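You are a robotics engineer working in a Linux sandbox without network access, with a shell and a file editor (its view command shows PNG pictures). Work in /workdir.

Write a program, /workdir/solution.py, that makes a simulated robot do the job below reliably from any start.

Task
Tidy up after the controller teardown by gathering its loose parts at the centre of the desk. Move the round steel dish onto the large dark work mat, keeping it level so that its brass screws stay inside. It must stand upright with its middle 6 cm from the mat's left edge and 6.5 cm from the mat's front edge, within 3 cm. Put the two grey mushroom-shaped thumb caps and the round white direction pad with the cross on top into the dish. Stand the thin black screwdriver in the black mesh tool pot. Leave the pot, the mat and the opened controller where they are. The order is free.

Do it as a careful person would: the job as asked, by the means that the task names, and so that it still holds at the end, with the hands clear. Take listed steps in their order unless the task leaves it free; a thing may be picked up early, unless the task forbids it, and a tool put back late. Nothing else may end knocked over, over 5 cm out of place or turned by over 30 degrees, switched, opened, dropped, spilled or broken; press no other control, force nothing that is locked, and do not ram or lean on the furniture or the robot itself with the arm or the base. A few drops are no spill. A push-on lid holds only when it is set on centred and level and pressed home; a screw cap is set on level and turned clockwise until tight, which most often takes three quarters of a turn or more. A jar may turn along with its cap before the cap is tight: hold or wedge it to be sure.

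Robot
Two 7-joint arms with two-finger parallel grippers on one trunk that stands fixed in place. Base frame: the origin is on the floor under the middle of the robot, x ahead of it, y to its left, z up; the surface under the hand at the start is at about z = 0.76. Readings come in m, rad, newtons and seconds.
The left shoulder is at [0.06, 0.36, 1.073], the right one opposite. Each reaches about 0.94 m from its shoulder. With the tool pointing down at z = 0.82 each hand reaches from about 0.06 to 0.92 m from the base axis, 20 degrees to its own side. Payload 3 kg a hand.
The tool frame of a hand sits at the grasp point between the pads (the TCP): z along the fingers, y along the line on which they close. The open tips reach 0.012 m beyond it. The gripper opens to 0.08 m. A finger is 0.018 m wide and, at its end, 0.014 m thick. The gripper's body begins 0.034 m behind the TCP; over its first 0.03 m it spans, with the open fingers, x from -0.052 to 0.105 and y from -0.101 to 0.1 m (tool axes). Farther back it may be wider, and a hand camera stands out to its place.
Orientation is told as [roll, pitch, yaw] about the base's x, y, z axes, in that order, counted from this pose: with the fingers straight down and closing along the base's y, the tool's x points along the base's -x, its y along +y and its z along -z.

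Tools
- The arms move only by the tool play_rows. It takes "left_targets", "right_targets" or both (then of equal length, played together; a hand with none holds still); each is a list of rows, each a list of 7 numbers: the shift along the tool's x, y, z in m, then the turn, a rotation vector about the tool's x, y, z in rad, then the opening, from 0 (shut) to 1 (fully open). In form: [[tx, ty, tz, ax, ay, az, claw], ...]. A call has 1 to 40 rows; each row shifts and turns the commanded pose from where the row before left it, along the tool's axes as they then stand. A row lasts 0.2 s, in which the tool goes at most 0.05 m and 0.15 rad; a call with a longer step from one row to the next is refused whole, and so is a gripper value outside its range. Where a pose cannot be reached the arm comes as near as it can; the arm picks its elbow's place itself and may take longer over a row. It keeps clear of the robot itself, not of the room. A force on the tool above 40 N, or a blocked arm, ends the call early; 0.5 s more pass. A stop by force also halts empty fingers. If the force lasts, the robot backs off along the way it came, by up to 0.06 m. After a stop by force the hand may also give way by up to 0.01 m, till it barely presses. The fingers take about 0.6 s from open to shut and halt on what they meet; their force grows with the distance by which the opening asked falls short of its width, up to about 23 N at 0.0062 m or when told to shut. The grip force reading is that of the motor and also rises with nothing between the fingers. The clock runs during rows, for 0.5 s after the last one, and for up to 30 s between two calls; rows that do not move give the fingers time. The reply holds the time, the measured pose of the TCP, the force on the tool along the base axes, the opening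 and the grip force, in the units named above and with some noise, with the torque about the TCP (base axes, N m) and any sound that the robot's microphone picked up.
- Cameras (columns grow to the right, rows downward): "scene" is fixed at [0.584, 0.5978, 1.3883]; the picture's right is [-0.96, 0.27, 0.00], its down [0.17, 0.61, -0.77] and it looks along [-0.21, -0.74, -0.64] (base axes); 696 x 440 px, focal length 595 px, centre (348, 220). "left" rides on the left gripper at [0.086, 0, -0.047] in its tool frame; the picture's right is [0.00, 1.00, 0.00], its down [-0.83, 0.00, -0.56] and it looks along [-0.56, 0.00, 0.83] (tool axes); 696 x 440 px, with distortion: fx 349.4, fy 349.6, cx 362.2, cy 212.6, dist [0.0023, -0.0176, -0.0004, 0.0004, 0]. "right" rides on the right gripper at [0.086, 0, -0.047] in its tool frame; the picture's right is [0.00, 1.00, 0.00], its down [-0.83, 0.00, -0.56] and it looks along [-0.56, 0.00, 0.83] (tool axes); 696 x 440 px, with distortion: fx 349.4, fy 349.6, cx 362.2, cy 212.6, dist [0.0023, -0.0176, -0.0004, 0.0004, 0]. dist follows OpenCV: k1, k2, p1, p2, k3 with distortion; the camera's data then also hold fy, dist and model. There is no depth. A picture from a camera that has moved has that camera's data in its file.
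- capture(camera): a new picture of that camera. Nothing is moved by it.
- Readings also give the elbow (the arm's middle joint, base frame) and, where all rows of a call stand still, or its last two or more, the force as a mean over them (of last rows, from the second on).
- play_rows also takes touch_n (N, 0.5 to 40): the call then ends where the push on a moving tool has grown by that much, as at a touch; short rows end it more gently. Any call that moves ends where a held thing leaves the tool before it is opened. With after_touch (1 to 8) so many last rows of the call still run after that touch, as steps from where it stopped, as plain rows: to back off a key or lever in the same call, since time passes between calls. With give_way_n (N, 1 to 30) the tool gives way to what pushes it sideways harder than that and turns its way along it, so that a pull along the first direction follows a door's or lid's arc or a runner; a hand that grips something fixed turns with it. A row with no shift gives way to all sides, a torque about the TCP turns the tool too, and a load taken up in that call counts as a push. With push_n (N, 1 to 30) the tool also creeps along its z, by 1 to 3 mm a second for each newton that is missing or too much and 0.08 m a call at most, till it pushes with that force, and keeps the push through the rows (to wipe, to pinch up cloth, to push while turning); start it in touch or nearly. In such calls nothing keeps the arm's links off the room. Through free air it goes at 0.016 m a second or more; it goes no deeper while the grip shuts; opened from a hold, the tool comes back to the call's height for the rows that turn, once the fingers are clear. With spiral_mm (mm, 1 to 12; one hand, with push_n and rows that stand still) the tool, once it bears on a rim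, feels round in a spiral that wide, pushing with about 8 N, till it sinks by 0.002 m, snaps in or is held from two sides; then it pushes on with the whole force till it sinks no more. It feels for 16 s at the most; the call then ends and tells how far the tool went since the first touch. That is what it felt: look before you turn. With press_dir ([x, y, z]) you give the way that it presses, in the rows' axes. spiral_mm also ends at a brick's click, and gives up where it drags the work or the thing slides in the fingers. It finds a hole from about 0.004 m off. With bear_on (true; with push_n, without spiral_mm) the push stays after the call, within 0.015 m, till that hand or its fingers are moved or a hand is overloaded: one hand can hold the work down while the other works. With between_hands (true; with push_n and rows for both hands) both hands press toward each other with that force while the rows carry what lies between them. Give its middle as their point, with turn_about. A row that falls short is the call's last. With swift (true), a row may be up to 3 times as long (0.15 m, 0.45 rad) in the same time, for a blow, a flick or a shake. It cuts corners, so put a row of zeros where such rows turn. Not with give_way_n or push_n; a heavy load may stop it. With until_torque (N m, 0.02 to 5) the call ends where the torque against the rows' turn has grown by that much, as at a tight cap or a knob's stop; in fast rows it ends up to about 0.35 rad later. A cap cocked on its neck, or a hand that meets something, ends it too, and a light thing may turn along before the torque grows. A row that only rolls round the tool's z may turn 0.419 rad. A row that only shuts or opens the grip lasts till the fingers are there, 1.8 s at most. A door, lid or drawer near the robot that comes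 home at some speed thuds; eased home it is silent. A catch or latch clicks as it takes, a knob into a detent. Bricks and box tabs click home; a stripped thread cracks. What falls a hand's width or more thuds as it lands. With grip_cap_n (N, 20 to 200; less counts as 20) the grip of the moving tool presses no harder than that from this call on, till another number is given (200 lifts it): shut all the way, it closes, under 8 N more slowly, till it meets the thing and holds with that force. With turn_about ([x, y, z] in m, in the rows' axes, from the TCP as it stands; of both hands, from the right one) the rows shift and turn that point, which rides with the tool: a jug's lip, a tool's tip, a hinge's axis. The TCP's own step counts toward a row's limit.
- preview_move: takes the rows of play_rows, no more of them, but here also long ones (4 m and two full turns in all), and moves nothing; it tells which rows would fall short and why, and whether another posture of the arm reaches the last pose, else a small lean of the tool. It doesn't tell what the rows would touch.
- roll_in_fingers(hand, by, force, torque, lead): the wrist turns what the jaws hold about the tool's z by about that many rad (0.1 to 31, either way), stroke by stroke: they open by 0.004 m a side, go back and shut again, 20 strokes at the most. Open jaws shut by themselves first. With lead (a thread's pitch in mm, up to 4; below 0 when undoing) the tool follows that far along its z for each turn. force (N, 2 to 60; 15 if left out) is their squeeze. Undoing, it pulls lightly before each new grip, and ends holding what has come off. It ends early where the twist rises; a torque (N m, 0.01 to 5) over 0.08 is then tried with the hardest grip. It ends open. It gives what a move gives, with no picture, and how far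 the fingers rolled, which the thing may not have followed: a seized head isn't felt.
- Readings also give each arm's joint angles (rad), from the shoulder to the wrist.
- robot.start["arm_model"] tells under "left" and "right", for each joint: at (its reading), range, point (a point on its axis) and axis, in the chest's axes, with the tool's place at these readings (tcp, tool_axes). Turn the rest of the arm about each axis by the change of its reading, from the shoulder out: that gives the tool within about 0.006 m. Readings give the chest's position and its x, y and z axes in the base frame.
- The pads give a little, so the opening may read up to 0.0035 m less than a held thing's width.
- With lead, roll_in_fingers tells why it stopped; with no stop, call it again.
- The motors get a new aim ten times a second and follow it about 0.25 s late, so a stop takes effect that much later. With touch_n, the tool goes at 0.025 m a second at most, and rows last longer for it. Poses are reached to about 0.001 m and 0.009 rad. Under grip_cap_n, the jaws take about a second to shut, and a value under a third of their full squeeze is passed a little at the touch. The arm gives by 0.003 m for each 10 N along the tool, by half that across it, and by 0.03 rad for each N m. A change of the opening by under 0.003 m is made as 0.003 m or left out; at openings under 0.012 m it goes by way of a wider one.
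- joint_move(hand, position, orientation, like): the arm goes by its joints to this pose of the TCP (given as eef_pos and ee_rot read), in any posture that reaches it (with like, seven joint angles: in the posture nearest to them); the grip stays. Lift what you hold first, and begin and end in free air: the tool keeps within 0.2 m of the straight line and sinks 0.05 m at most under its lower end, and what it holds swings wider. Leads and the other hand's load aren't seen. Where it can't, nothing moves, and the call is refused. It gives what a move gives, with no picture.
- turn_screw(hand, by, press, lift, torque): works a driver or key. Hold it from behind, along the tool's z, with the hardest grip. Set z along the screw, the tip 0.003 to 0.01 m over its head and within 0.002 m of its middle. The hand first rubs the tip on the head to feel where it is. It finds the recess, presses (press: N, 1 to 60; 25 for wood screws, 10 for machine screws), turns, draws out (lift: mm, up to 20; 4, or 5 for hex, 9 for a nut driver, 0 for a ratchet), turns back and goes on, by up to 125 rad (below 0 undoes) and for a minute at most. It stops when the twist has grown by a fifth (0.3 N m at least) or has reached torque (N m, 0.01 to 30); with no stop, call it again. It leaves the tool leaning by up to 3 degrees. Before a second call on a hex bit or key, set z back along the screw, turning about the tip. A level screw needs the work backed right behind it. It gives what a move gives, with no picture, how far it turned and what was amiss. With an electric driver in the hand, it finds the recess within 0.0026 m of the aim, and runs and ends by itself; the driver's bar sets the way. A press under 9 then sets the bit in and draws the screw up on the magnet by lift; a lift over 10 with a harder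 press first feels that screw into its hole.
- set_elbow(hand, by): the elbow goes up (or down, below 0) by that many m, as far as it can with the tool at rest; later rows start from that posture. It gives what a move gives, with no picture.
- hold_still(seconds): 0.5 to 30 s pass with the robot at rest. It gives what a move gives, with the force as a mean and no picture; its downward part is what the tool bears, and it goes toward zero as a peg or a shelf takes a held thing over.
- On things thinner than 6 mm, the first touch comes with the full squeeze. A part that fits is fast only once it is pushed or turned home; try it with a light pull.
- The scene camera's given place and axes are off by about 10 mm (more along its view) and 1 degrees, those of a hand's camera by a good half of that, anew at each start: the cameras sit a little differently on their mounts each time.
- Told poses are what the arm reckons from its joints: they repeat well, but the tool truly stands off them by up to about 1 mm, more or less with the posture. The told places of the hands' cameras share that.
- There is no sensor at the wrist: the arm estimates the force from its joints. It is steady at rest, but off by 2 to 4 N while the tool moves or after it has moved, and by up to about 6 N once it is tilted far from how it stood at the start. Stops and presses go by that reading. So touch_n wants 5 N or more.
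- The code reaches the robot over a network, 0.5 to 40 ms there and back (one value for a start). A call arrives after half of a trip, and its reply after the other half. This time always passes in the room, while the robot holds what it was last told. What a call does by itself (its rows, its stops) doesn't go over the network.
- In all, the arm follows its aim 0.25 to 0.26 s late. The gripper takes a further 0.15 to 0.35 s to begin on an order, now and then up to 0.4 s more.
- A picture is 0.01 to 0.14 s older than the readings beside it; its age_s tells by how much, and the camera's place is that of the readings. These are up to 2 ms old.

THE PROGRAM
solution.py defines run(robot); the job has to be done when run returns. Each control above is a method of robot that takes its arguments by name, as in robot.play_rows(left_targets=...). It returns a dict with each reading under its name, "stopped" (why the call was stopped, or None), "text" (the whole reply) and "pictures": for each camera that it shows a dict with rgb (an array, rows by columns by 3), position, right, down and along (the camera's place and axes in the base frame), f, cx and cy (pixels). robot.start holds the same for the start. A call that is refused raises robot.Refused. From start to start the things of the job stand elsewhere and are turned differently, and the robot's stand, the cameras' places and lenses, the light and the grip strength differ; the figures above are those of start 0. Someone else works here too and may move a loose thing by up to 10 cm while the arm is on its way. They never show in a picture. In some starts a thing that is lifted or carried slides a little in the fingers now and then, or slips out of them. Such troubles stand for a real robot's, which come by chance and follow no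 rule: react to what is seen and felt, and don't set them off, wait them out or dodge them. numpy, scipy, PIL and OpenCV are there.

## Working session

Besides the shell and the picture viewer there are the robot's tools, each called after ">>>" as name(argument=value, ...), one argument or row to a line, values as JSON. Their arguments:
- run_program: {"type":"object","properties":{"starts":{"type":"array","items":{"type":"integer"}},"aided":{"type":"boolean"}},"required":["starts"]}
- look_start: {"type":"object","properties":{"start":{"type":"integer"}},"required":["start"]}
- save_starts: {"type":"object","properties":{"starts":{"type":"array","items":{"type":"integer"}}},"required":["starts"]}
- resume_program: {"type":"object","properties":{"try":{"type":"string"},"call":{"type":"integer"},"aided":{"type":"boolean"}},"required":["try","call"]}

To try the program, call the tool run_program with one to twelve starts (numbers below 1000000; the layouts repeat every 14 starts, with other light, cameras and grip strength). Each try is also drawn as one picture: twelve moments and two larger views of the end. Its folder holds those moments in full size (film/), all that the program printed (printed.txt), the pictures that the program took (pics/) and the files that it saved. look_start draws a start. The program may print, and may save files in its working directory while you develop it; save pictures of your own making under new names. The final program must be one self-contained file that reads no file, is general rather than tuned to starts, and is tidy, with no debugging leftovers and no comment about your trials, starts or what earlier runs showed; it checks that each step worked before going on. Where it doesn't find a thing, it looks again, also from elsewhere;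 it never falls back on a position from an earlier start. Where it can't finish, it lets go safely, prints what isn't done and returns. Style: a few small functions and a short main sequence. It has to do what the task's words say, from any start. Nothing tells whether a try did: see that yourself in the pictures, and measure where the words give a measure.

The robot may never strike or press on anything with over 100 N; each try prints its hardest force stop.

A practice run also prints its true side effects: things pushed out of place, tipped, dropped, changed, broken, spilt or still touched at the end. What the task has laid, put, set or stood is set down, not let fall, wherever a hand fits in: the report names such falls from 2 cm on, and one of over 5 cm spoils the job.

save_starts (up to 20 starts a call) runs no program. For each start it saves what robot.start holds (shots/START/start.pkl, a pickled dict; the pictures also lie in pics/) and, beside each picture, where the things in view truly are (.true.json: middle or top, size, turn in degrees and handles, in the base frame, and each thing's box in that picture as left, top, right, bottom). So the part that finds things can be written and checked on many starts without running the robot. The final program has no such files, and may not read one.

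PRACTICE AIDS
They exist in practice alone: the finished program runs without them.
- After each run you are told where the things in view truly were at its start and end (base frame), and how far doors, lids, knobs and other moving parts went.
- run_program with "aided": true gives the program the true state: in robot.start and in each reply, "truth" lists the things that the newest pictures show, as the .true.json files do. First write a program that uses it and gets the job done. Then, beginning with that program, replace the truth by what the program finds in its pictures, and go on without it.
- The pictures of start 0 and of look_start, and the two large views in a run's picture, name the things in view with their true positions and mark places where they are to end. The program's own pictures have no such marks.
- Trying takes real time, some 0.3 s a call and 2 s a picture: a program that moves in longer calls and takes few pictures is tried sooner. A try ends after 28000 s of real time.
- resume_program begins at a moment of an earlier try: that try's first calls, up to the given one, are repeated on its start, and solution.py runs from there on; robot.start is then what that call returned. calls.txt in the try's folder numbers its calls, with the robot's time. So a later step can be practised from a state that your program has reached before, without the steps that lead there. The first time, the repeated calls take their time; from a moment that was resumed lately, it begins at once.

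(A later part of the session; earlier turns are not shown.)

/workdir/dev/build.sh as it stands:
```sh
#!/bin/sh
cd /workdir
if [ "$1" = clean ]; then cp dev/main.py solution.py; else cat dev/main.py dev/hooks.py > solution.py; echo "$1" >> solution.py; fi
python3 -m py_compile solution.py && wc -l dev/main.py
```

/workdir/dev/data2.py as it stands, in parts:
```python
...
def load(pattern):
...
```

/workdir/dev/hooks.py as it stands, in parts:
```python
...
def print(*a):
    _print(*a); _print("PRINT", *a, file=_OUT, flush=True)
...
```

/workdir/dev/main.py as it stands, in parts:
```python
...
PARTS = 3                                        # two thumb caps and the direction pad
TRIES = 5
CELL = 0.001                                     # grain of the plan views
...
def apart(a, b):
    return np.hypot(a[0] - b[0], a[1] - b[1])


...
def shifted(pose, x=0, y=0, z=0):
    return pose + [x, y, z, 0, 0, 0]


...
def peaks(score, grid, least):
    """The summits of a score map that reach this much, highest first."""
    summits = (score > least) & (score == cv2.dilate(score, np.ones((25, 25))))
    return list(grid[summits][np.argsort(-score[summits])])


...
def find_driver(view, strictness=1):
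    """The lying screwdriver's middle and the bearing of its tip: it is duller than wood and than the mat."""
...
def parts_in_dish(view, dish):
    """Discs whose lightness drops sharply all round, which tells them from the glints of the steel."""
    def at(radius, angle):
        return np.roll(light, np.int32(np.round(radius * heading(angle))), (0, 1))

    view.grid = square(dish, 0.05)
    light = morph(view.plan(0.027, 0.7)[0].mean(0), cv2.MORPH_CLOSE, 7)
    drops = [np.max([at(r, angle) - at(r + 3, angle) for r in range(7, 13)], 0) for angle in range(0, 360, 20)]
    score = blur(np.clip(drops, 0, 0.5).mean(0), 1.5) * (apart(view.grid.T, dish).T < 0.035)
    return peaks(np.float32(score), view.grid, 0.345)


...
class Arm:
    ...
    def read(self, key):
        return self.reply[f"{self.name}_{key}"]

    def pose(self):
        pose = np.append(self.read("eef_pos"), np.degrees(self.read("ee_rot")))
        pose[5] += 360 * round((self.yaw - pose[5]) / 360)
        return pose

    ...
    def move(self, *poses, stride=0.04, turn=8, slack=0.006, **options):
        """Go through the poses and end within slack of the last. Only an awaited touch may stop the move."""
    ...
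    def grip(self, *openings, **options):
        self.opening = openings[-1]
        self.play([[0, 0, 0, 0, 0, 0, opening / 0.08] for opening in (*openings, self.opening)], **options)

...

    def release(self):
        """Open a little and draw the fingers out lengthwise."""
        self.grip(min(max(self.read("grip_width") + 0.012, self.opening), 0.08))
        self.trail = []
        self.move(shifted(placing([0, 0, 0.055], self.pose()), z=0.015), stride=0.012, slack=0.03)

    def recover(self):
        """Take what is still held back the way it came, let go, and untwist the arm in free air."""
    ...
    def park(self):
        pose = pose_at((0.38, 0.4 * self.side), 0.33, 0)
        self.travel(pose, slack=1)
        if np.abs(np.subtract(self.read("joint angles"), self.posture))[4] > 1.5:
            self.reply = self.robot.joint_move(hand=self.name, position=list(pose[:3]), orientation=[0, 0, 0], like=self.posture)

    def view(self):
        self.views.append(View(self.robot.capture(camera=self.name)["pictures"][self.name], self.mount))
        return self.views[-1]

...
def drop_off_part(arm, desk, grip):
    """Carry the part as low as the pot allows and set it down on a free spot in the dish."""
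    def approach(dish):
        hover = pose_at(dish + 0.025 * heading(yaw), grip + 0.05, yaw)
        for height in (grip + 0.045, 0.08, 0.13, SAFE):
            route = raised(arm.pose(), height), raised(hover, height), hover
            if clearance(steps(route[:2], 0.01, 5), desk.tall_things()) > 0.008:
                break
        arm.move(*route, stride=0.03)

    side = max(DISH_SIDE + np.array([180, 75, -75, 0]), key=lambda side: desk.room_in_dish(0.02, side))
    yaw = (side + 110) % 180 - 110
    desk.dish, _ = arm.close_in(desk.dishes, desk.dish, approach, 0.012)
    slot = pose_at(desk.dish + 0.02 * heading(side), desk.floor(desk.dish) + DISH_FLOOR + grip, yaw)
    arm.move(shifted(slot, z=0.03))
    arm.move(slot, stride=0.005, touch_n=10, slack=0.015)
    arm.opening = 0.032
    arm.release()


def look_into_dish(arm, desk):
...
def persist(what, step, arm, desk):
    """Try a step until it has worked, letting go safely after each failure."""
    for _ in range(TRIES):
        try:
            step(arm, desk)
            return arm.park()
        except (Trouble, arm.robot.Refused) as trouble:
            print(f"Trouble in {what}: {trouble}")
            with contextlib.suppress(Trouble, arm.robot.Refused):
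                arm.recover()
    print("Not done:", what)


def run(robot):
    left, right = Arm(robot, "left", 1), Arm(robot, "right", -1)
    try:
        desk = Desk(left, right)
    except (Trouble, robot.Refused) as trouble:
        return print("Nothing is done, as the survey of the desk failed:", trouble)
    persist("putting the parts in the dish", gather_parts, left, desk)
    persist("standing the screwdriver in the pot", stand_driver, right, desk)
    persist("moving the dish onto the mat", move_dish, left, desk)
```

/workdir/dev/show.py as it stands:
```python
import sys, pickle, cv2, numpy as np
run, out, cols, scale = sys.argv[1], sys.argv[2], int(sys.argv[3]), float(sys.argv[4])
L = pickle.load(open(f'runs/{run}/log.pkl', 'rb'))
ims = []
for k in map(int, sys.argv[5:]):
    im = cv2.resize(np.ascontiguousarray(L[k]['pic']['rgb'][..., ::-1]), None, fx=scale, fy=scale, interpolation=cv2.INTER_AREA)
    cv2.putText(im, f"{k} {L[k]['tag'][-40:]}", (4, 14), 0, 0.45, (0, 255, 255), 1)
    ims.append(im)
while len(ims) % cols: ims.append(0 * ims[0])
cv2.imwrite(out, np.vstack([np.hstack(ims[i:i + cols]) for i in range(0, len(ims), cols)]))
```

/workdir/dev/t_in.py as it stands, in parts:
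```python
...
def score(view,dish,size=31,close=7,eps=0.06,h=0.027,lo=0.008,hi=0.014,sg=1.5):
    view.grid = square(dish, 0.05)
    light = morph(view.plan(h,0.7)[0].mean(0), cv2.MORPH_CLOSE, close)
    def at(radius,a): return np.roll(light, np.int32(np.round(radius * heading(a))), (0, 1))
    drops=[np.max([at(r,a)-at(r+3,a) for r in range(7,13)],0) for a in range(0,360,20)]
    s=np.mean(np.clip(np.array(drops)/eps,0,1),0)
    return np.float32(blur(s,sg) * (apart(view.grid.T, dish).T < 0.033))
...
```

```bash
cd /workdir && python3 - <<'EOF'
p='dev/main.py'; s=open(p).read()
def rep(a,b):
    global s
    assert s.count(a)==1,(a,s.count(a)); s=s.replace(a,b)
rep("return peaks(np.float32(score), view.grid, 0.345)","return peaks(np.float32(score), view.grid, 0.315)")
rep('''    def release(self):
        """Open a little and draw the fingers out lengthwise."""
        self.grip(min(max(self.read("grip_width") + 0.012, self.opening), 0.08))
        self.trail = []
''','''    def release(self, dip=False):
        """Open a little and draw the fingers out lengthwise; a dip first strips off what clings to them."""
        self.grip(min(max(self.read("grip_width") + 0.012, self.opening), 0.08))
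        self.trail = []
        if dip:
            self.move(shifted(self.pose(), z=-0.006), stride=0.003, touch_n=6, slack=0.015)
''')
rep('''    arm.opening = 0.032
    arm.release()
''','''    arm.opening = 0.032
    by_the_skirt = grip > 0.02 and arm.read("grip_width") > 0.012
    arm.release(dip=by_the_skirt)
''')
rep('''    """Try a step until it has worked, letting go safely after each failure."""
    for _ in range(TRIES):
        try:
            step(arm, desk)
            return arm.park()
''','''    """Try a step until it has worked, letting go safely after each failure, and tell whether it has."""
    for _ in range(TRIES):
        try:
            step(arm, desk)
            with contextlib.suppress(Trouble, arm.robot.Refused):
                arm.park()
            return True
''')
rep('''                arm.recover()
    print("Not done:", what)
''','''                arm.recover()
    return False
''')
rep('''    persist("putting the parts in the dish", gather_parts, left, desk)
    persist("standing the screwdriver in the pot", stand_driver, right, desk)
    persist("moving the dish onto the mat", move_dish, left, desk)
''','''    jobs = [("putting the parts in the dish", gather_parts, left),
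            ("standing the screwdriver in the pot", stand_driver, right),
            ("moving the dish onto the mat", move_dish, left)]
    for _ in range(2):                           # a later job may clear the way for an earlier one
        jobs = [job for job in jobs if not persist(*job, desk)]
    for what, _, _ in jobs:
        print("Not done:", what)
''')
rep("TRIES = 5","TRIES = 4")
open(p,'w').write(s)
EOF
dev/build.sh "_FAULTS.update({'gather_parts/drop_off_part/close_in/approach': 3, 'stand_driver/close_in/approach/travel': 1, 'move_dish': 2})"
```

```text
698 dev/main.py
```

>>> run_program(
  starts=[51,52,55],
  aided=true,
)

```text
start 51: the program ran to its end; ended at 404 s after 216 calls; force stops 0; side effects: none; picture: runs/025_start51/film.png
truly, at the start (base frame, m): screw dish middle [0.524, 0.196, 0.772], turned -178.0 degrees; black work mat top [0.693, -0.01, 0.763], turned -90.0 degrees; black precision screwdriver middle [0.697, -0.187, 0.769], turned 161.0 degrees; tool pot middle [0.543, -0.345, 0.809], turned 44.0 degrees; white direction pad middle [0.375, -0.151, 0.764], turned 127.0 degrees; used thumb cap middle [0.371, -0.025, 0.77], turned -161.0 degrees; used thumb cap middle [0.512, -0.032, 0.77], turned -72.0 degrees; repair card middle [0.66, 0.33, 0.76], turned -86.0 degrees; white cell pack middle [0.771, 0.252, 0.765], turned -87.0 degrees; open ink pad middle [0.765, 0.365, 0.765], turned -90.0 degrees; blue cell pack middle [0.813, 0.256, 0.765], turned -95.0 degrees; foam swab middle [0.712, -0.325, 0.763], turned -8.0 degrees; green thumbstick board middle [0.69, -0.445, 0.772], turned -85.0 degrees; silicone heat mat middle [0.688, -0.438, 0.761], turned -88.0 degrees; right motor lead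 middle [0.751, -0.146, 0.792]; blue pry tool middle [0.791, 0.02, 0.764], turned -83.0 degrees
truly, at the end (base frame, m): screw dish middle [0.693, -0.009, 0.775], turned 177.0 degrees; black work mat top [0.693, -0.01, 0.763], turned -90.0 degrees; black precision screwdriver middle [0.544, -0.375, 0.829], turned -146.0 degrees; tool pot middle [0.541, -0.351, 0.809], turned 46.0 degrees; white direction pad middle [0.71, 0.005, 0.781], turned -156.0 degrees; used thumb cap middle [0.673, -0.008, 0.787], turned -122.0 degrees; used thumb cap middle [0.695, -0.019, 0.787], turned -123.0 degrees; repair card middle [0.66, 0.33, 0.76], turned -86.0 degrees; green thumbstick board middle [0.69, -0.445, 0.772], turned -85.0 degrees
truly, parts that move: inner thumbstick turns from 0 (shut) to 22 (open) degrees: 0 at the start, 0 to 0 on the way, 0 at the end; soldering temperature dial turns from 0 (shut) to 250 (open) degrees: 130 at the start, 130 to 130 on the way, 130 at the end; soldering station switch slides from 0 (shut) to 10 (open) mm: 0 at the start, 0 to 0 on the way, 0 at the end; right trigger turns from 0 (shut) to 18 (open) degrees: -0 at the start, -0 to -0 on the way, -0 at the end; parts scale tare button slides from 0 (shut) to 2 (open) mm: -0 at the start, -0 to -0 on the way, -0 at the end; left trigger turns from 0 (shut) to 18 (open) degrees: -0 at the start, -0 to -0 on the way, -0 at the end; right bumper button slides from 0 (shut) to 1 (open) mm: -0 at the start, -0 to -0 on the way, -0 at the end; middle middle spares cabinet drawer slides from 0 (shut) to 125 (open) mm: 0 at the start, 0 to 0 on the way, 0 at the end
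Trouble in putting the parts in the dish: injected: the held thing left the tool
Trouble in standing the screwdriver in the pot: injected: the held thing left the tool
Trouble in moving the dish onto the mat: injected: the held thing left the tool

start 52: the program ran to its end; ended at 328 s after 272 calls; force stops 0; side effects: none; picture: runs/025_start52/film.png
truly, at the start (base frame, m): screw dish middle [0.601, 0.216, 0.772], turned -55.0 degrees; black work mat top [0.693, -0.01, 0.763], turned -90.0 degrees; black precision screwdriver middle [0.697, -0.187, 0.769], turned 161.0 degrees; tool pot middle [0.528, -0.356, 0.809], turned 153.0 degrees; white direction pad middle [0.391, 0.205, 0.764], turned 116.0 degrees; used thumb cap middle [0.435, 0.253, 0.77], turned -124.0 degrees; used thumb cap middle [0.533, -0.008, 0.77], turned -20.0 degrees; repair card middle [0.66, 0.33, 0.76], turned -86.0 degrees; white cell pack middle [0.771, 0.252, 0.765], turned -87.0 degrees; open ink pad middle [0.765, 0.365, 0.765], turned -90.0 degrees; blue cell pack middle [0.813, 0.256, 0.765], turned -95.0 degrees; rubber stamp middle [0.85, 0.37, 0.799], turned -90.0 degrees; parts scale tare button middle [0.704, 0.515, 0.779], slid to -0.0 (shut 0.0, open 0.002); right motor lead middle [0.751, -0.146, 0.792]
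truly, at the end (base frame, m): screw dish middle [0.694, -0.008, 0.775], turned -58.0 degrees; black work mat top [0.693, -0.011, 0.763], turned -90.0 degrees; black precision screwdriver middle [0.538, -0.361, 0.823], turned -116.0 degrees; tool pot middle [0.528, -0.354, 0.809], turned 152.0 degrees; white direction pad middle [0.715, -0.003, 0.782], turned 112.0 degrees; used thumb cap middle [0.699, -0.024, 0.787], turned 177.0 degrees; used thumb cap middle [0.678, -0.009, 0.787], turned 1.0 degrees; soldering iron cord middle [0.672, -0.563, 0.766]; green thumbstick board middle [0.69, -0.445, 0.772], turned -85.0 degrees; silicone heat mat middle [0.688, -0.438, 0.761], turned -88.0 degrees; repair card middle [0.66, 0.33, 0.76], turned -86.0 degrees
truly, parts that move: parts scale tare button slides from 0 (shut) to 2 (open) mm: -0 at the start, -0 to -0 on the way, -0 at the end; inner thumbstick turns from 0 (shut) to 22 (open) degrees: 0 at the start, 0 to 0 on the way, 0 at the end; soldering temperature dial turns from 0 (shut) to 250 (open) degrees: 130 at the start, 130 to 130 on the way, 130 at the end; soldering station switch slides from 0 (shut) to 10 (open) mm: 0 at the start, 0 to 0 on the way, 0 at the end; right trigger turns from 0 (shut) to 18 (open) degrees: -0 at the start, -0 to -0 on the way, -0 at the end; left trigger turns from 0 (shut) to 18 (open) degrees: -0 at the start, -0 to -0 on the way, -0 at the end; left bumper button slides from 0 (shut) to 1 (open) mm: -0 at the start, -0 to -0 on the way, -0 at the end; outer thumbstick turns from 0 (shut) to 22 (open) degrees: 0 at the start, 0 to 0 on the way, 0 at the end
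Trouble in putting the parts in the dish: injected: the held thing left the tool
Trouble in standing the screwdriver in the pot: injected: the held thing left the tool
Trouble in standing the screwdriver in the pot: the hand did not get there
Trouble in standing the screwdriver in the pot: it is nowhere to be seen
Trouble in standing the screwdriver in the pot: it is nowhere to be seen
Trouble in moving the dish onto the mat: injected: the held thing left the tool
Trouble in standing the screwdriver in the pot: it is nowhere to be seen
Trouble in standing the screwdriver in the pot: it is nowhere to be seen
Trouble in standing the screwdriver in the pot: it is nowhere to be seen
Trouble in standing the screwdriver in the pot: it is nowhere to be seen
Not done: standing the screwdriver in the pot

start 55: the program ran to its end; ended at 366 s after 195 calls; force stops 0; side effects: none; picture: runs/025_start55/film.png
truly, at the start (base frame, m): screw dish middle [0.673, 0.214, 0.772], turned -79.0 degrees; black work mat top [0.743, -0.01, 0.763], turned -90.0 degrees; black precision screwdriver middle [0.747, -0.187, 0.769], turned 161.0 degrees; tool pot middle [0.546, -0.117, 0.809], turned 55.0 degrees; white direction pad middle [0.515, 0.054, 0.764], turned -107.0 degrees; used thumb cap middle [0.622, 0.0, 0.77], turned 146.0 degrees; used thumb cap middle [0.439, -0.145, 0.77], turned 26.0 degrees; repair card middle [0.71, 0.33, 0.76], turned -86.0 degrees; red battery lead middle [0.814, -0.138, 0.794]; grey-faced rumble motor middle [0.789, -0.132, 0.772], turned -86.0 degrees; pouch battery middle [0.797, -0.105, 0.773], turned -62.0 degrees; silver-faced rumble motor middle [0.811, -0.082, 0.772], turned -94.0 degrees; opened game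 controller middle [0.841, -0.122, 0.792], turned -107.0 degrees; work mat middle [0.803, -0.103, 0.761], turned -90.0 degrees; right trigger middle [0.863, -0.177, 0.8], turned to -0.0 degrees (shut 0.0, open 18.0)
truly, at the end (base frame, m): screw dish middle [0.743, -0.006, 0.775], turned -83.0 degrees; black work mat top [0.743, -0.01, 0.763], turned -90.0 degrees; black precision screwdriver middle [0.559, -0.137, 0.829], turned 56.0 degrees; tool pot middle [0.546, -0.117, 0.809], turned 55.0 degrees; white direction pad middle [0.758, 0.006, 0.781], turned -52.0 degrees; used thumb cap middle [0.745, -0.018, 0.787], turned 62.0 degrees; used thumb cap middle [0.718, -0.006, 0.787], turned 70.0 degrees
truly, parts that move: right trigger turns from 0 (shut) to 18 (open) degrees: -0 at the start, -0 to -0 on the way, -0 at the end; soldering temperature dial turns from 0 (shut) to 250 (open) degrees: 130 at the start, 130 to 130 on the way, 130 at the end; inner thumbstick turns from 0 (shut) to 22 (open) degrees: 0 at the start, 0 to 0 on the way, 0 at the end; right bumper button slides from 0 (shut) to 1 (open) mm: -0 at the start, -0 to -0 on the way, -0 at the end; parts scale tare button slides from 0 (shut) to 2 (open) mm: -0 at the start, -0 to -0 on the way, -0 at the end; outer thumbstick turns from 0 (shut) to 22 (open) degrees: 0 at the start, 0 to 0 on the way, 0 at the end; right paddle microswitch button slides from 0 (shut) to 1 (open) mm: -0 at the start, -0 to -0 on the way, -0 at the end
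Trouble in putting the parts in the dish: injected: the held thing left the tool
Trouble in standing the screwdriver in the pot: injected: the held thing left the tool
Trouble in moving the dish onto the mat: injected: the held thing left the tool
```

```bash
cd /workdir && python3 dev/summ2.py '025_*'
```

```text
025_start51 #33 _part/close_in/approach/travel moved cap1 [ 0.545 -0.017  0.77 ] tilt 0 | #35 t/close_in/seek/look_at/travel moved cap1 [0.586 0.001 0.77 ] tilt 0 | FAULT gather_parts/drop_off_part/close_in/approach [0.3736, -0.1512, 0.818 | Trouble in putting the parts in the dish: injected: the held thing left th | FAULT stand_driver/close_in/approach/travel [0.5481, -0.2996, 0.9409] | #130 river/close_in/approach/travel moved driver [ 0.506 -0.245  0.766] tilt 90 | Trouble in standing the screwdriver in the pot: injected: the held thing l | FAULT move_dish [0.6713, 0.0414, 0.7978] | #187 slide dish [0. 2. 8.] | Trouble in moving the dish onto the mat: injected: the held thing left the | #189 recover moved dish [0.594 0.11  0.774] tilt 4 | #189 recover moved pad [0.61  0.121 0.78 ] tilt 4 | #189 recover moved cap0 [0.575 0.108 0.786] tilt 4 | #189 recover moved cap1 [0.596 0.097 0.785] tilt 4 | #190 recover moved dish [0.524 0.196 0.773] tilt 3 | #190 recover moved pad [0.541 0.207 0.779] tilt 3 | #190 recover moved cap0 [0.505 0.195 0.785] tilt 3 | #190 recover moved cap1 [0.527 0.184 0.786] tilt 3 | #205 slide dish [ 0. -2. -2.]
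025_start52 FAULT gather_parts/drop_off_part/close_in/approach [0.5382, 0.2145, 0.8216 | #55 rop_off_part/close_in/approach moved pad [0.49  0.21  0.764] tilt 0 | Trouble in putting the parts in the dish: injected: the held thing left th | FAULT stand_driver/close_in/approach/travel [0.5322, -0.3747, 0.94] | #109 river/close_in/approach/travel moved driver [ 0.538 -0.361  0.823] tilt 149 | Trouble in standing the screwdriver in the pot: injected: the held thing l | Trouble in standing the screwdriver in the pot: the hand did not get there | #133 recover/park/travel short | #134 and_driver/seek/look_at/travel short | #136 and_driver/seek/look_at/travel short | #138 and_driver/seek/look_at/travel short | #140 and_driver/seek/look_at/travel short | #142 and_driver/seek/look_at/travel short | #144 and_driver/seek/look_at/travel short | #146 and_driver/seek/look_at/travel short | Trouble in standing the screwdriver in the pot: it is nowhere to be seen | #150 recover/park/travel short | #151 and_driver/seek/look_at/travel short | #153 and_driver/seek/look_at/travel short | #155 and_driver/seek/look_at/travel short | #157 and_driver/seek/look_at/travel short | #159 and_driver/seek/look_at/travel short | #161 and_driver/seek/look_at/travel short | #163 and_driver/seek/look_at/travel short | Trouble in standing the screwdriver in the pot: it is nowhere to be seen | #167 recover/park/travel short | FAULT move_dish [0.6428, 0.1191, 0.7971] | #176 slide dish [0. 6. 9.] | Trouble in moving the dish onto the mat: injected: the held thing left the | #199 and_driver/seek/look_at/travel short | #201 and_driver/seek/look_at/travel short | #203 and_driver/seek/look_at/travel short | #205 and_driver/seek/look_at/travel short | #207 and_driver/seek/look_at/travel short | #209 and_driver/seek/look_at/travel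 short | #211 and_driver/seek/look_at/travel short | Trouble in standing the screwdriver in the pot: it is nowhere to be seen | #215 recover/park/travel short | #216 and_driver/seek/look_at/travel short | #218 and_driver/seek/look_at/travel short | #220 and_driver/seek/look_at/travel short | #222 and_driver/seek/look_at/travel short | #224 and_driver/seek/look_at/travel short | #226 and_driver/seek/look_at/travel short | #228 and_driver/seek/look_at/travel short | Trouble in standing the screwdriver in the pot: it is nowhere to be seen | #232 recover/park/travel short | #233 and_driver/seek/look_at/travel short | #235 and_driver/seek/look_at/travel short | #237 and_driver/seek/look_at/travel short | #239 and_driver/seek/look_at/travel short | #241 and_driver/seek/look_at/travel short | #243 and_driver/seek/look_at/travel short | #245 and_driver/seek/look_at/travel short | Trouble in standing the screwdriver in the pot: it is nowhere to be seen | #249 recover/park/travel short | #250 and_driver/seek/look_at/travel short | #252 and_driver/seek/look_at/travel short | #254 and_driver/seek/look_at/travel short | #256 and_driver/seek/look_at/travel short | #258 and_driver/seek/look_at/travel short | #260 and_driver/seek/look_at/travel short | #262 and_driver/seek/look_at/travel short | Trouble in standing the screwdriver in the pot: it is nowhere to be seen | #266 recover/park/travel short | Not done: standing the screwdriver in the pot
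025_start55 FAULT gather_parts/drop_off_part/close_in/approach [0.5344, 0.0717, 0.819] | Trouble in putting the parts in the dish: injected: the held thing left th | FAULT stand_driver/close_in/approach/travel [0.5757, -0.1931, 0.9397] | #109 river/close_in/approach/travel moved driver [ 0.616 -0.259  0.766] tilt 90 | Trouble in standing the screwdriver in the pot: injected: the held thing l | FAULT move_dish [0.6949, 0.1355, 0.7959] | #167 slide dish [-0.  2.  9.] | Trouble in moving the dish onto the mat: injected: the held thing left the | #169 recover moved dish [0.674 0.211 0.772] tilt 1 | #169 recover moved pad [0.691 0.222 0.779] tilt 1 | #169 recover moved cap0 [0.679 0.196 0.785] tilt 1 | #169 recover moved cap1 [0.649 0.211 0.784] tilt 1 | #184 slide dish [ 0. -2. -2.]
```

```bash
cd /workdir && awk '/PRINT FAULT stand/{f=1} f' runs/025_start52/out.txt | head -60 | cut -c1-260; python3 - <<'EOF'
import pickle
import glob
s=pickle.load(open(sorted(glob.glob('/workdir/shots/*/start.pkl'))[0],'rb'))
for j in s['arm_model']['right']['joints'] if 'joints' in s['arm_model']['right'] else s['arm_model']['right']: print(j)
EOF
```

```text
PRINT FAULT stand_driver/close_in/approach/travel [0.5322, -0.3747, 0.94]
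109 175.2 r stand_driver/close_in/approach/travel [ 0.532 -0.374  0.94 ] [ -0.  30. -90.] w 0.0 F [ 0.  0. -1.] q567 [0.7 0.9 0.9] injected: the held thing left the tool 
        T driver [0.538, -0.361, 0.823] yaw -116.0 tilt 149 in tool [-0.047  0.006  0.108]
PRINT Trouble in standing the screwdriver in the pot: injected: the held thing left the tool
110 176.1 r recover/grip [ 0.532 -0.374  0.94 ] [ -0.  30. -90.] w 0.0 F [ 0.  0. -1.] q567 [0.7 0.9 0.9]  
111 176.8 r recover [ 0.532 -0.374  0.94 ] [ -0.  30. -90.] w 0.0 F [ 0.  0. -1.] q567 [0.7 0.9 0.9]  
112 181.5 r recover/park/travel [ 0.38 -0.4   1.09] [-0. -0.  0.] w 0.0 F [ 0. -0. -1.] q567 [-0.   1.2 -0.1]  
113 183.8 r stand_driver/seek/look_at/travel [ 0.529 -0.356  0.959] [0. 8. 0.] w 0.0 F [ 1. -1. -0.] q567 [0.  0.9 0. ]  
114 capture 32 stand_driver/seek/look_at
      find_pot [array([ 0.528, -0.354])] score [0.73 0.24 0.18 0.17] err [-0.1 -0.3]
115 186.4 r stand_driver/pick_driver/seek/look_at/travel [ 0.654 -0.185  0.955] [-0. -6. -0.] w 0.0 F [-0. -1. -1.] q567 [-0.1  0.7  0.4]  
116 capture 33 stand_driver/pick_driver/seek/look_at
      find_driver [] score [0.51 0.36 0.36 0.34] err 
117 188.6 r stand_driver/pick_driver/seek/look_at/travel [ 0.651 -0.178  0.954] [ 0. -5. -0.] w 0.0 F [ 1. -2. -1.] q567 [-0.1  0.8  0.4]  
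118 capture 34 stand_driver/pick_driver/seek/look_at
      find_driver [] score [0.4  0.36 0.34 0.31] err 
119 192.3 r stand_driver/pick_driver/seek/look_at/travel [ 0.443 -0.3    1.018] [-0. 17.  0.] w 0.0 F [ 0. -0.  0.] q567 [0.1 1.2 0.1]  
120 capture 35 stand_driver/pick_driver/seek/look_at
      find_driver [] score [0.29 0.25 0.25 0.25] err 
121 195.1 r stand_driver/pick_driver/seek/look_at/travel [ 0.533 -0.3    1.017] [-0.  5.  0.] w 0.0 F [-1. -2. -0.] q567 [0.  1.  0.1]  
122 capture 36 stand_driver/pick_driver/seek/look_at
      find_driver [array([ 0.695, -0.603,  0.   ])] score [0.71 0.35 0.31 0.27] err [ 157.1 -242.2]
123 199.5 r stand_driver/pick_driver/seek/look_at/travel [ 0.57  -0.604  0.954] [ 0. -5. -0.] w 0.0 F [ 0. -0.  0.] q567 [ 0.1  0.7 -0.5]  
124 capture 37 stand_driver/pick_driver/seek/look_at
      find_driver [array([ 0.695, -0.609,  0.   ])] score [0.76 0.53 0.45 0.42] err [ 157.2 -248.1]
126 207.6 r stand_driver/pick_driver/close_in/approach/travel [ 0.631 -0.609  0.872] [   0.   30. -179.] w 0.0401 F [ 0. -2.  1.] q567 [-0.5  0.  -3.3]  
127 capture 38 stand_driver/pick_driver/close_in
      find_driver [array([  0.707,  -0.605, 180.   ]), array([ 0.695, -0.653,  0.   ])] score [0.62 0.53 0.29 0.27] err [ 169.3 -244.5]
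128 209.2 r stand_driver/pick_driver [ 0.648 -0.611  0.812] [   1.   31. -179.] w 0.0403 F [ 2. -3. 21.] q567 [-0.5 -0.1 -3.2]  
PRINT Trouble in standing the screwdriver in the pot: the hand did not get there
129 210.1 r recover/grip [ 0.648 -0.611  0.812] [   2.   31. -179.] w 0.0401 F [ 1. -2. 21.] q567 [-0.5 -0.1 -3.2]  
130 212.5 r recover/release/grip [ 0.648 -0.611  0.812] [   2.   31. -179.] w 0.0521 F [ 0. -2.  1.] q567 [-0.5 -0.1 -3.2]  
131 214.9 r recover/release [ 0.619 -0.61   0.863] [ -0.  30. 180.] w 0.0521 F [ 1. -1.  0.] q567 [-0.6 -0.  -3.3]  
132 215.8 r recover [ 0.62  -0.609  0.941] [ -0.  30. 180.] w 0.0521 F [ 1. -2.  0.] q567 [-0.4  0.1 -3.3]  
133 218.1 r recover/park/travel [ 0.38  -0.596  0.949] [ -0.  28. 169.] w 0.0521 F [ 1. -2.  0.] q567 [-1.1  0.3 -2.9]  {'right hand out of reach, approached as far as the arm can': "row 9 (row 9: the arm would meet the robot's body; short by 0.004 m and 0.052
134 218.8 r stand_driver/seek/look_at/travel [ 0.38  -0.596  0.949] [ -0.  28. 169.] w 0.0521 F [ 1. -2.  0.] q567 [-1.1  0.3 -2.9]  {'right hand out of reach, approached as far as the arm can': "row 1 (row 1: the arm would meet the robot's body; short by 0.01
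135 capture 39 stand_driver/seek/look_at
      find_pot [] score [0.21 0.17 0.08 0.08] err 
136 219.6 r stand_driver/seek/look_at/travel [ 0.38  -0.596  0.949] [ -0.  28. 169.] w 0.0521 F [ 1. -2.  0.] q567 [-1.1  0.3 -2.9]  {'right hand out of reach, approached as far as the arm can': "row 1 (row 1: the arm would meet the robot's body; short by 0.01
137 capture 40 stand_driver/seek/look_at
      find_pot [] score [0.21 0.17 0.09 0.08] err 
138 220.4 r stand_driver/seek/look_at/travel [ 0.38  -0.596  0.949] [ -0.  28. 169.] w 0.0521 F [ 1. -2.  0.] q567 [-1.1  0.3 -2.9]  {'right hand out of reach, approached as far as the arm can': "row 1 (row 1: the arm would meet the robot's body; short by 0.01
139 capture 41 stand_driver/seek/look_at
      find_pot [] score [0.21 0.18 0.09 0.07] err 
140 221.2 r stand_driver/seek/look_at/travel [ 0.38  -0.596  0.949] [ -0.  28. 169.] w 0.0521 F [ 1. -2.  0.] q567 [-1.1  0.3 -2.9]  {'right hand out of reach, approached as far as the arm can': "row 1 (row 1: the arm would meet the robot's body; short by 0.01
141 capture 42 stand_driver/seek/look_at
      find_pot [] score [0.21 0.17 0.08 0.08] err 
142 222.0 r stand_driver/seek/look_at/travel [ 0.38  -0.596  0.949] [ -0.  28. 169.] w 0.0521 F [ 1. -2.  0.] q567 [-1.1  0.3 -2.9]  {'right hand out of reach, approached as far as the arm can': "row 1 (row 1: the arm would meet the robot's body; short by 0.02
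143 capture 43 stand_driver/seek/look_at
      find_pot [] score [0.21 0.17 0.09 0.07] err 
144 222.8 r stand_driver/seek/look_at/travel [ 0.38  -0.596  0.949] [ -0.  28. 169.] w 0.0521 F [ 1. -2.  0.] q567 [-1.1  0.3 -2.9]  {'right hand out of reach, approached as far as the arm can': "row 1 (row 1: the arm would meet the robot's body; short by 0.02
145 capture 44 stand_driver/seek/look_at
      find_pot [] score [0.21 0.17 0.08 0.07] err 
146 223.6 r stand_driver/seek/look_at/travel [ 0.38  -0.596  0.949] [ -0.  28. 169.] w 0.0521 F [ 1. -3.  0.] q567 [-1.1  0.3 -2.9]  {'right hand out of reach, approached as far as the arm can': "row 1 (row 1: the arm would meet the robot's body; short by 0.02
147 capture 45 stand_driver/seek/look_at
      find_pot [] score [0.21 0.17 0.09 0.07] err 
PRINT Trouble in standing the screwdriver in the pot: it is nowhere to be seen
148 224.6 r recover/grip [ 0.38  -0.596  0.949] [ -0.  28. 169.] w 0.0521 F [ 1. -2.  0.] q567 [-1.1  0.3 -2.9]  
149 225.3 r recover [ 0.38  -0.596  0.949] [ -0.  28. 169.] w 0.0521 F [ 1. -2.  0.] q567 [-1.1  0.3 -2.9]  
150 226.4 r recover/park/travel [ 0.38  -0.596  0.949] [ -0.  28. 169.] w 0.0521 F [ 1. -2.  0.] q567 [-1.1  0.3 -2.9]  {'right hand out of reach, approached as far as the arm can': "row 3 (row 3: the arm would meet the robot's body; short by 0.01 m and 0.122 
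at
range
point
axis
slides
tcp
tool_axes
```

```bash
cd /workdir/dev && cat > t_drv.py <<'EOF'
from data2 import *
from main import *
import main
from multiprocessing import Pool
def work(pat):
    out=[]
    for d in load(pat):
        if d['hand']!='right' or not (d['tag'].endswith('look_at') or d['tag'].endswith('survey')): continue
        T=d['truth']
        if 'driver' not in T: continue
        v=view(d); sc={}
        def pk(score,grid,least):
            s=(score>0.42)&(score==cv2.dilate(score,np.ones((25,25))))
            return [np.r_[g,x] for g,x in zip(grid[s],score[s])]
        main.peaks=pk
        for p in find_driver(v):
            if apart(p,T['driver']['centre'])>0.03: out.append((d['run'],d['i'],d['tag'][-22:],p.round(3),(p[:2]-T['mat']['top'][:2]).round(3),round(T['driver']['centre'][2],3)))
    return out
if __name__=='__main__':
    pats=[p.split('/')[-1] for p in sorted(glob.glob('/workdir/runs/018_*')+glob.glob('/workdir/runs/022_*')+glob.glob('/workdir/runs/025_*')+glob.glob('/workdir/runs/017_*'))]
    R=sum(Pool(2).map(work,pats),[])
    R.sort(key=lambda r:-r[3][3])
    for r in R[:45]: print(*r)
    print(len(R))
EOF
time python3 t_drv.py; cd ..; python3 dev/show.py 025_start52 dev/g.png 2 1.0 32 36 37 33
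```

```text
025_start52 37 ck_driver/seek/look_at [ 0.695 -0.609  0.     0.759] [ 0.002 -0.599] 0.823
025_start52 36 ck_driver/seek/look_at [ 0.695 -0.603  0.     0.711] [ 0.002 -0.593] 0.823
022_start49 35 ck_driver/seek/look_at [  0.674  -0.553 180.      0.641] [ 0.031 -0.593] 0.766
022_start49 35 ck_driver/seek/look_at [ 0.648 -0.597  0.     0.597] [ 0.005 -0.637] 0.766
017_start45 1 survey [ 6.30e-01 -8.70e-02  9.20e+01  5.41e-01] [-0.063 -0.177] 0.769
017_start45 1 survey [ 6.32e-01 -1.15e-01  2.72e+02  5.41e-01] [-0.061 -0.205] 0.769
025_start52 37 ck_driver/seek/look_at [ 0.693 -0.653  0.     0.533] [ 0.    -0.643] 0.823
022_start54 41 ck_driver/seek/look_at [ 8.09e-01 -4.50e-02  2.80e+02  5.32e-01] [ 0.066 -0.135] 0.766
022_start53 0 survey [ 7.80e-01 -1.52e-01  3.40e+02  5.26e-01] [ 0.087 -0.142] 0.769
022_start52 54 ck_driver/seek/look_at [ 0.86  -0.119 76.     0.51 ] [ 0.167 -0.109] 0.769
022_start55 56 ck_driver/seek/look_at [ 9.09e-01 -1.20e-01  2.52e+02  5.10e-01] [ 0.166 -0.11 ] 0.766
025_start52 33 ck_driver/seek/look_at [ 0.861 -0.118 76.     0.508] [ 0.168 -0.108] 0.823
025_start52 30 ck_driver/seek/look_at [ 0.859 -0.118 76.     0.506] [ 0.166 -0.108] 0.769
018_start50 0 survey [ 7.82e-01 -1.49e-01  3.40e+02  4.97e-01] [ 0.089 -0.139] 0.769
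017_start45 26 ck_driver/seek/look_at [ 8.61e-01 -1.90e-02  7.60e+01  4.88e-01] [ 0.168 -0.109] 0.769
018_start55 48 ck_driver/seek/look_at [ 0.913 -0.118 72.     0.485] [ 0.17  -0.108] 0.769
025_start51 0 survey [ 7.82e-01 -1.52e-01  3.40e+02  4.85e-01] [ 0.089 -0.142] 0.769
018_start47 33 ck_driver/seek/look_at [ 8.59e-01 -7.00e-02  7.20e+01  4.84e-01] [ 0.166 -0.11 ] 0.769
017_start44 1 survey [ 6.30e-01 -8.50e-02  9.20e+01  4.83e-01] [-0.063 -0.175] 0.769
025_start52 0 survey [ 7.80e-01 -1.51e-01  3.40e+02  4.83e-01] [ 0.087 -0.141] 0.769
022_start48 31 ck_driver/seek/look_at [ 9.20e-01 -8.60e-02  2.72e+02  4.82e-01] [ 0.177 -0.126] 0.769
022_start50 0 survey [ 7.82e-01 -1.51e-01  3.40e+02  4.82e-01] [ 0.089 -0.141] 0.769
022_start55 66 /close_in/seek/look_at [ 6.34e-01 -1.09e-01  1.80e+02  4.82e-01] [-0.109 -0.099] 0.927
017_start45 26 ck_driver/seek/look_at [ 7.53e-01 -4.50e-02  2.80e+02  4.81e-01] [ 0.06  -0.135] 0.769
022_start53 38 ck_driver/seek/look_at [ 0.859 -0.121 72.     0.481] [ 0.166 -0.111] 0.766
017_start44 1 survey [ 6.34e-01 -1.23e-01  2.72e+02  4.80e-01] [-0.059 -0.213] 0.769
022_start52 57 ck_driver/seek/look_at [ 0.861 -0.118 76.     0.48 ] [ 0.168 -0.108] 0.769
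022_start54 34 ck_driver/seek/look_at [ 9.07e-01 -2.20e-02  7.20e+01  4.80e-01] [ 0.164 -0.112] 0.769
022_start49 35 ck_driver/seek/look_at [ 7.32e-01 -6.70e-02  2.68e+02  4.79e-01] [ 0.089 -0.107] 0.766
017_start45 26 ck_driver/seek/look_at [ 0.795  0.041 28.     0.476] [ 0.102 -0.049] 0.769
025_start55 33 ck_driver/seek/look_at [ 9.13e-01 -1.18e-01  2.52e+02  4.75e-01] [ 0.17  -0.108] 0.766
018_start55 51 ck_driver/seek/look_at [ 0.915 -0.116 72.     0.474] [ 0.172 -0.106] 0.769
022_start54 37 ck_driver/seek/look_at [ 8.01e-01 -4.20e-02  2.80e+02  4.73e-01] [ 0.058 -0.132] 0.766
022_start54 37 ck_driver/seek/look_at [ 9.09e-01 -1.60e-02  7.60e+01  4.73e-01] [ 0.166 -0.106] 0.766
022_start52 0 survey [ 7.80e-01 -1.51e-01  3.40e+02  4.69e-01] [ 0.087 -0.141] 0.769
025_start51 44 ck_driver/seek/look_at [ 0.86  -0.12  72.     0.466] [ 0.167 -0.11 ] 0.766
018_start49 37 ck_driver/seek/look_at [ 7.45e-01 -7.00e-03  2.80e+01  4.65e-01] [ 0.102 -0.047] 0.769
018_start50 31 ck_driver/seek/look_at [  0.631  -0.272 132.      0.465] [-0.062 -0.262] 0.766
022_start55 57 ck_driver/seek/look_at [ 0.909 -0.123 72.     0.465] [ 0.166 -0.113] 0.766
025_start55 34 ck_driver/seek/look_at [ 0.912 -0.12  72.     0.465] [ 0.169 -0.11 ] 0.766
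018_start47 0 survey [ 7.83e-01 -9.90e-02  3.40e+02  4.64e-01] [ 0.09  -0.139] 0.769
018_start48 52 ck_driver/seek/look_at [ 9.12e-01 -6.80e-02  7.20e+01  4.64e-01] [ 0.169 -0.108] 0.769
022_start54 34 ck_driver/seek/look_at [ 8.03e-01 -4.40e-02  2.80e+02  4.64e-01] [ 0.06  -0.134] 0.769
017_start45 3 survey [  0.679  -0.226 172.      0.463] [-0.014 -0.316] 0.769
022_start51 53 ck_driver/seek/look_at [ 0.86  -0.119 72.     0.463] [ 0.167 -0.109] 0.769
97
real	2m28.103s
user	4m30.500s
sys	0m5.333s
```

View /workdir/dev/g.png

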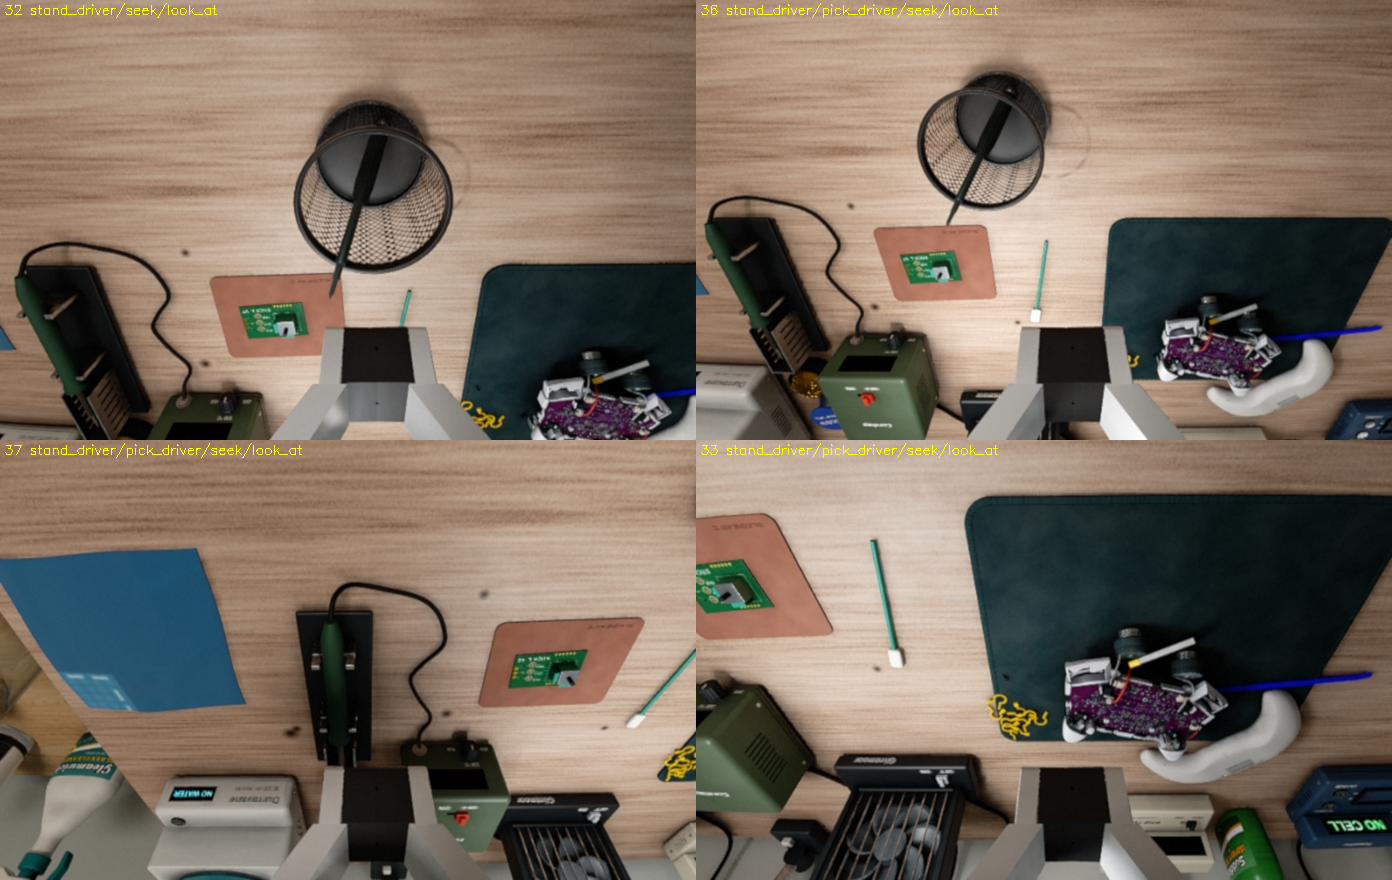

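```bash
cd /workdir && python3 - <<'EOF'
import json,glob,numpy as np
R={}
for s in range(14):
    T={}
    for f in glob.glob(f'shots/{s}/**/*.true.json',recursive=True):
        d=json.load(open(f)); d=d['things'] if isinstance(d,dict) and 'things' in d else d
        for t in d:
            key=(t['name'],tuple(t.get('centre',t.get('top',[0,0,0]))))
            T[key]=t
    mat=[k[1] for k in T if 'black work mat' in k[0]][0]
    print(s,'mat',mat[:2],[(k[0].split()[-1],round(k[1][0],2),round(k[1][1],2)) for k in T if any(x in k[0] for x in('thumb cap','direction pad'))])
EOF
```

```text
0 mat (0.693, -0.01) [('pad', 0.48, 0.19), ('cap', 0.43, 0.12), ('cap', 0.45, -0.13)]
1 mat (0.643, 0.04) [('pad', 0.54, -0.07), ('cap', 0.38, -0.04), ('cap', 0.5, -0.15)]
2 mat (0.693, 0.09) [('pad', 0.5, 0.2), ('cap', 0.55, -0.02), ('cap', 0.61, -0.01)]
3 mat (0.693, 0.09) [('pad', 0.54, 0.28), ('cap', 0.4, 0.18), ('cap', 0.36, 0.04)]
4 mat (0.643, 0.04) [('pad', 0.41, 0.25), ('cap', 0.55, 0.06), ('cap', 0.36, -0.13)]
5 mat (0.693, 0.04) [('pad', 0.58, -0.07), ('cap', 0.4, 0.3), ('cap', 0.45, -0.09)]
6 mat (0.743, 0.04) [('pad', 0.46, -0.1), ('cap', 0.63, 0.1), ('cap', 0.63, -0.08)]
7 mat (0.643, 0.04) [('pad', 0.36, 0.03), ('cap', 0.54, 0.07), ('cap', 0.43, -0.04)]
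8 mat (0.693, -0.01) [('pad', 0.55, 0.02), ('cap', 0.36, 0.24), ('cap', 0.4, -0.16)]
9 mat (0.693, -0.01) [('pad', 0.38, -0.15), ('cap', 0.37, -0.03), ('cap', 0.51, -0.03)]
10 mat (0.693, -0.01) [('pad', 0.39, 0.2), ('cap', 0.43, 0.25), ('cap', 0.53, -0.01)]
11 mat (0.693, -0.01) [('pad', 0.45, -0.1), ('cap', 0.36, -0.04), ('cap', 0.45, -0.17)]
12 mat (0.743, 0.09) [('pad', 0.65, -0.04), ('cap', 0.64, 0.09), ('cap', 0.45, 0.07)]
13 mat (0.743, -0.01) [('pad', 0.52, 0.05), ('cap', 0.62, 0.0), ('cap', 0.44, -0.14)]
```

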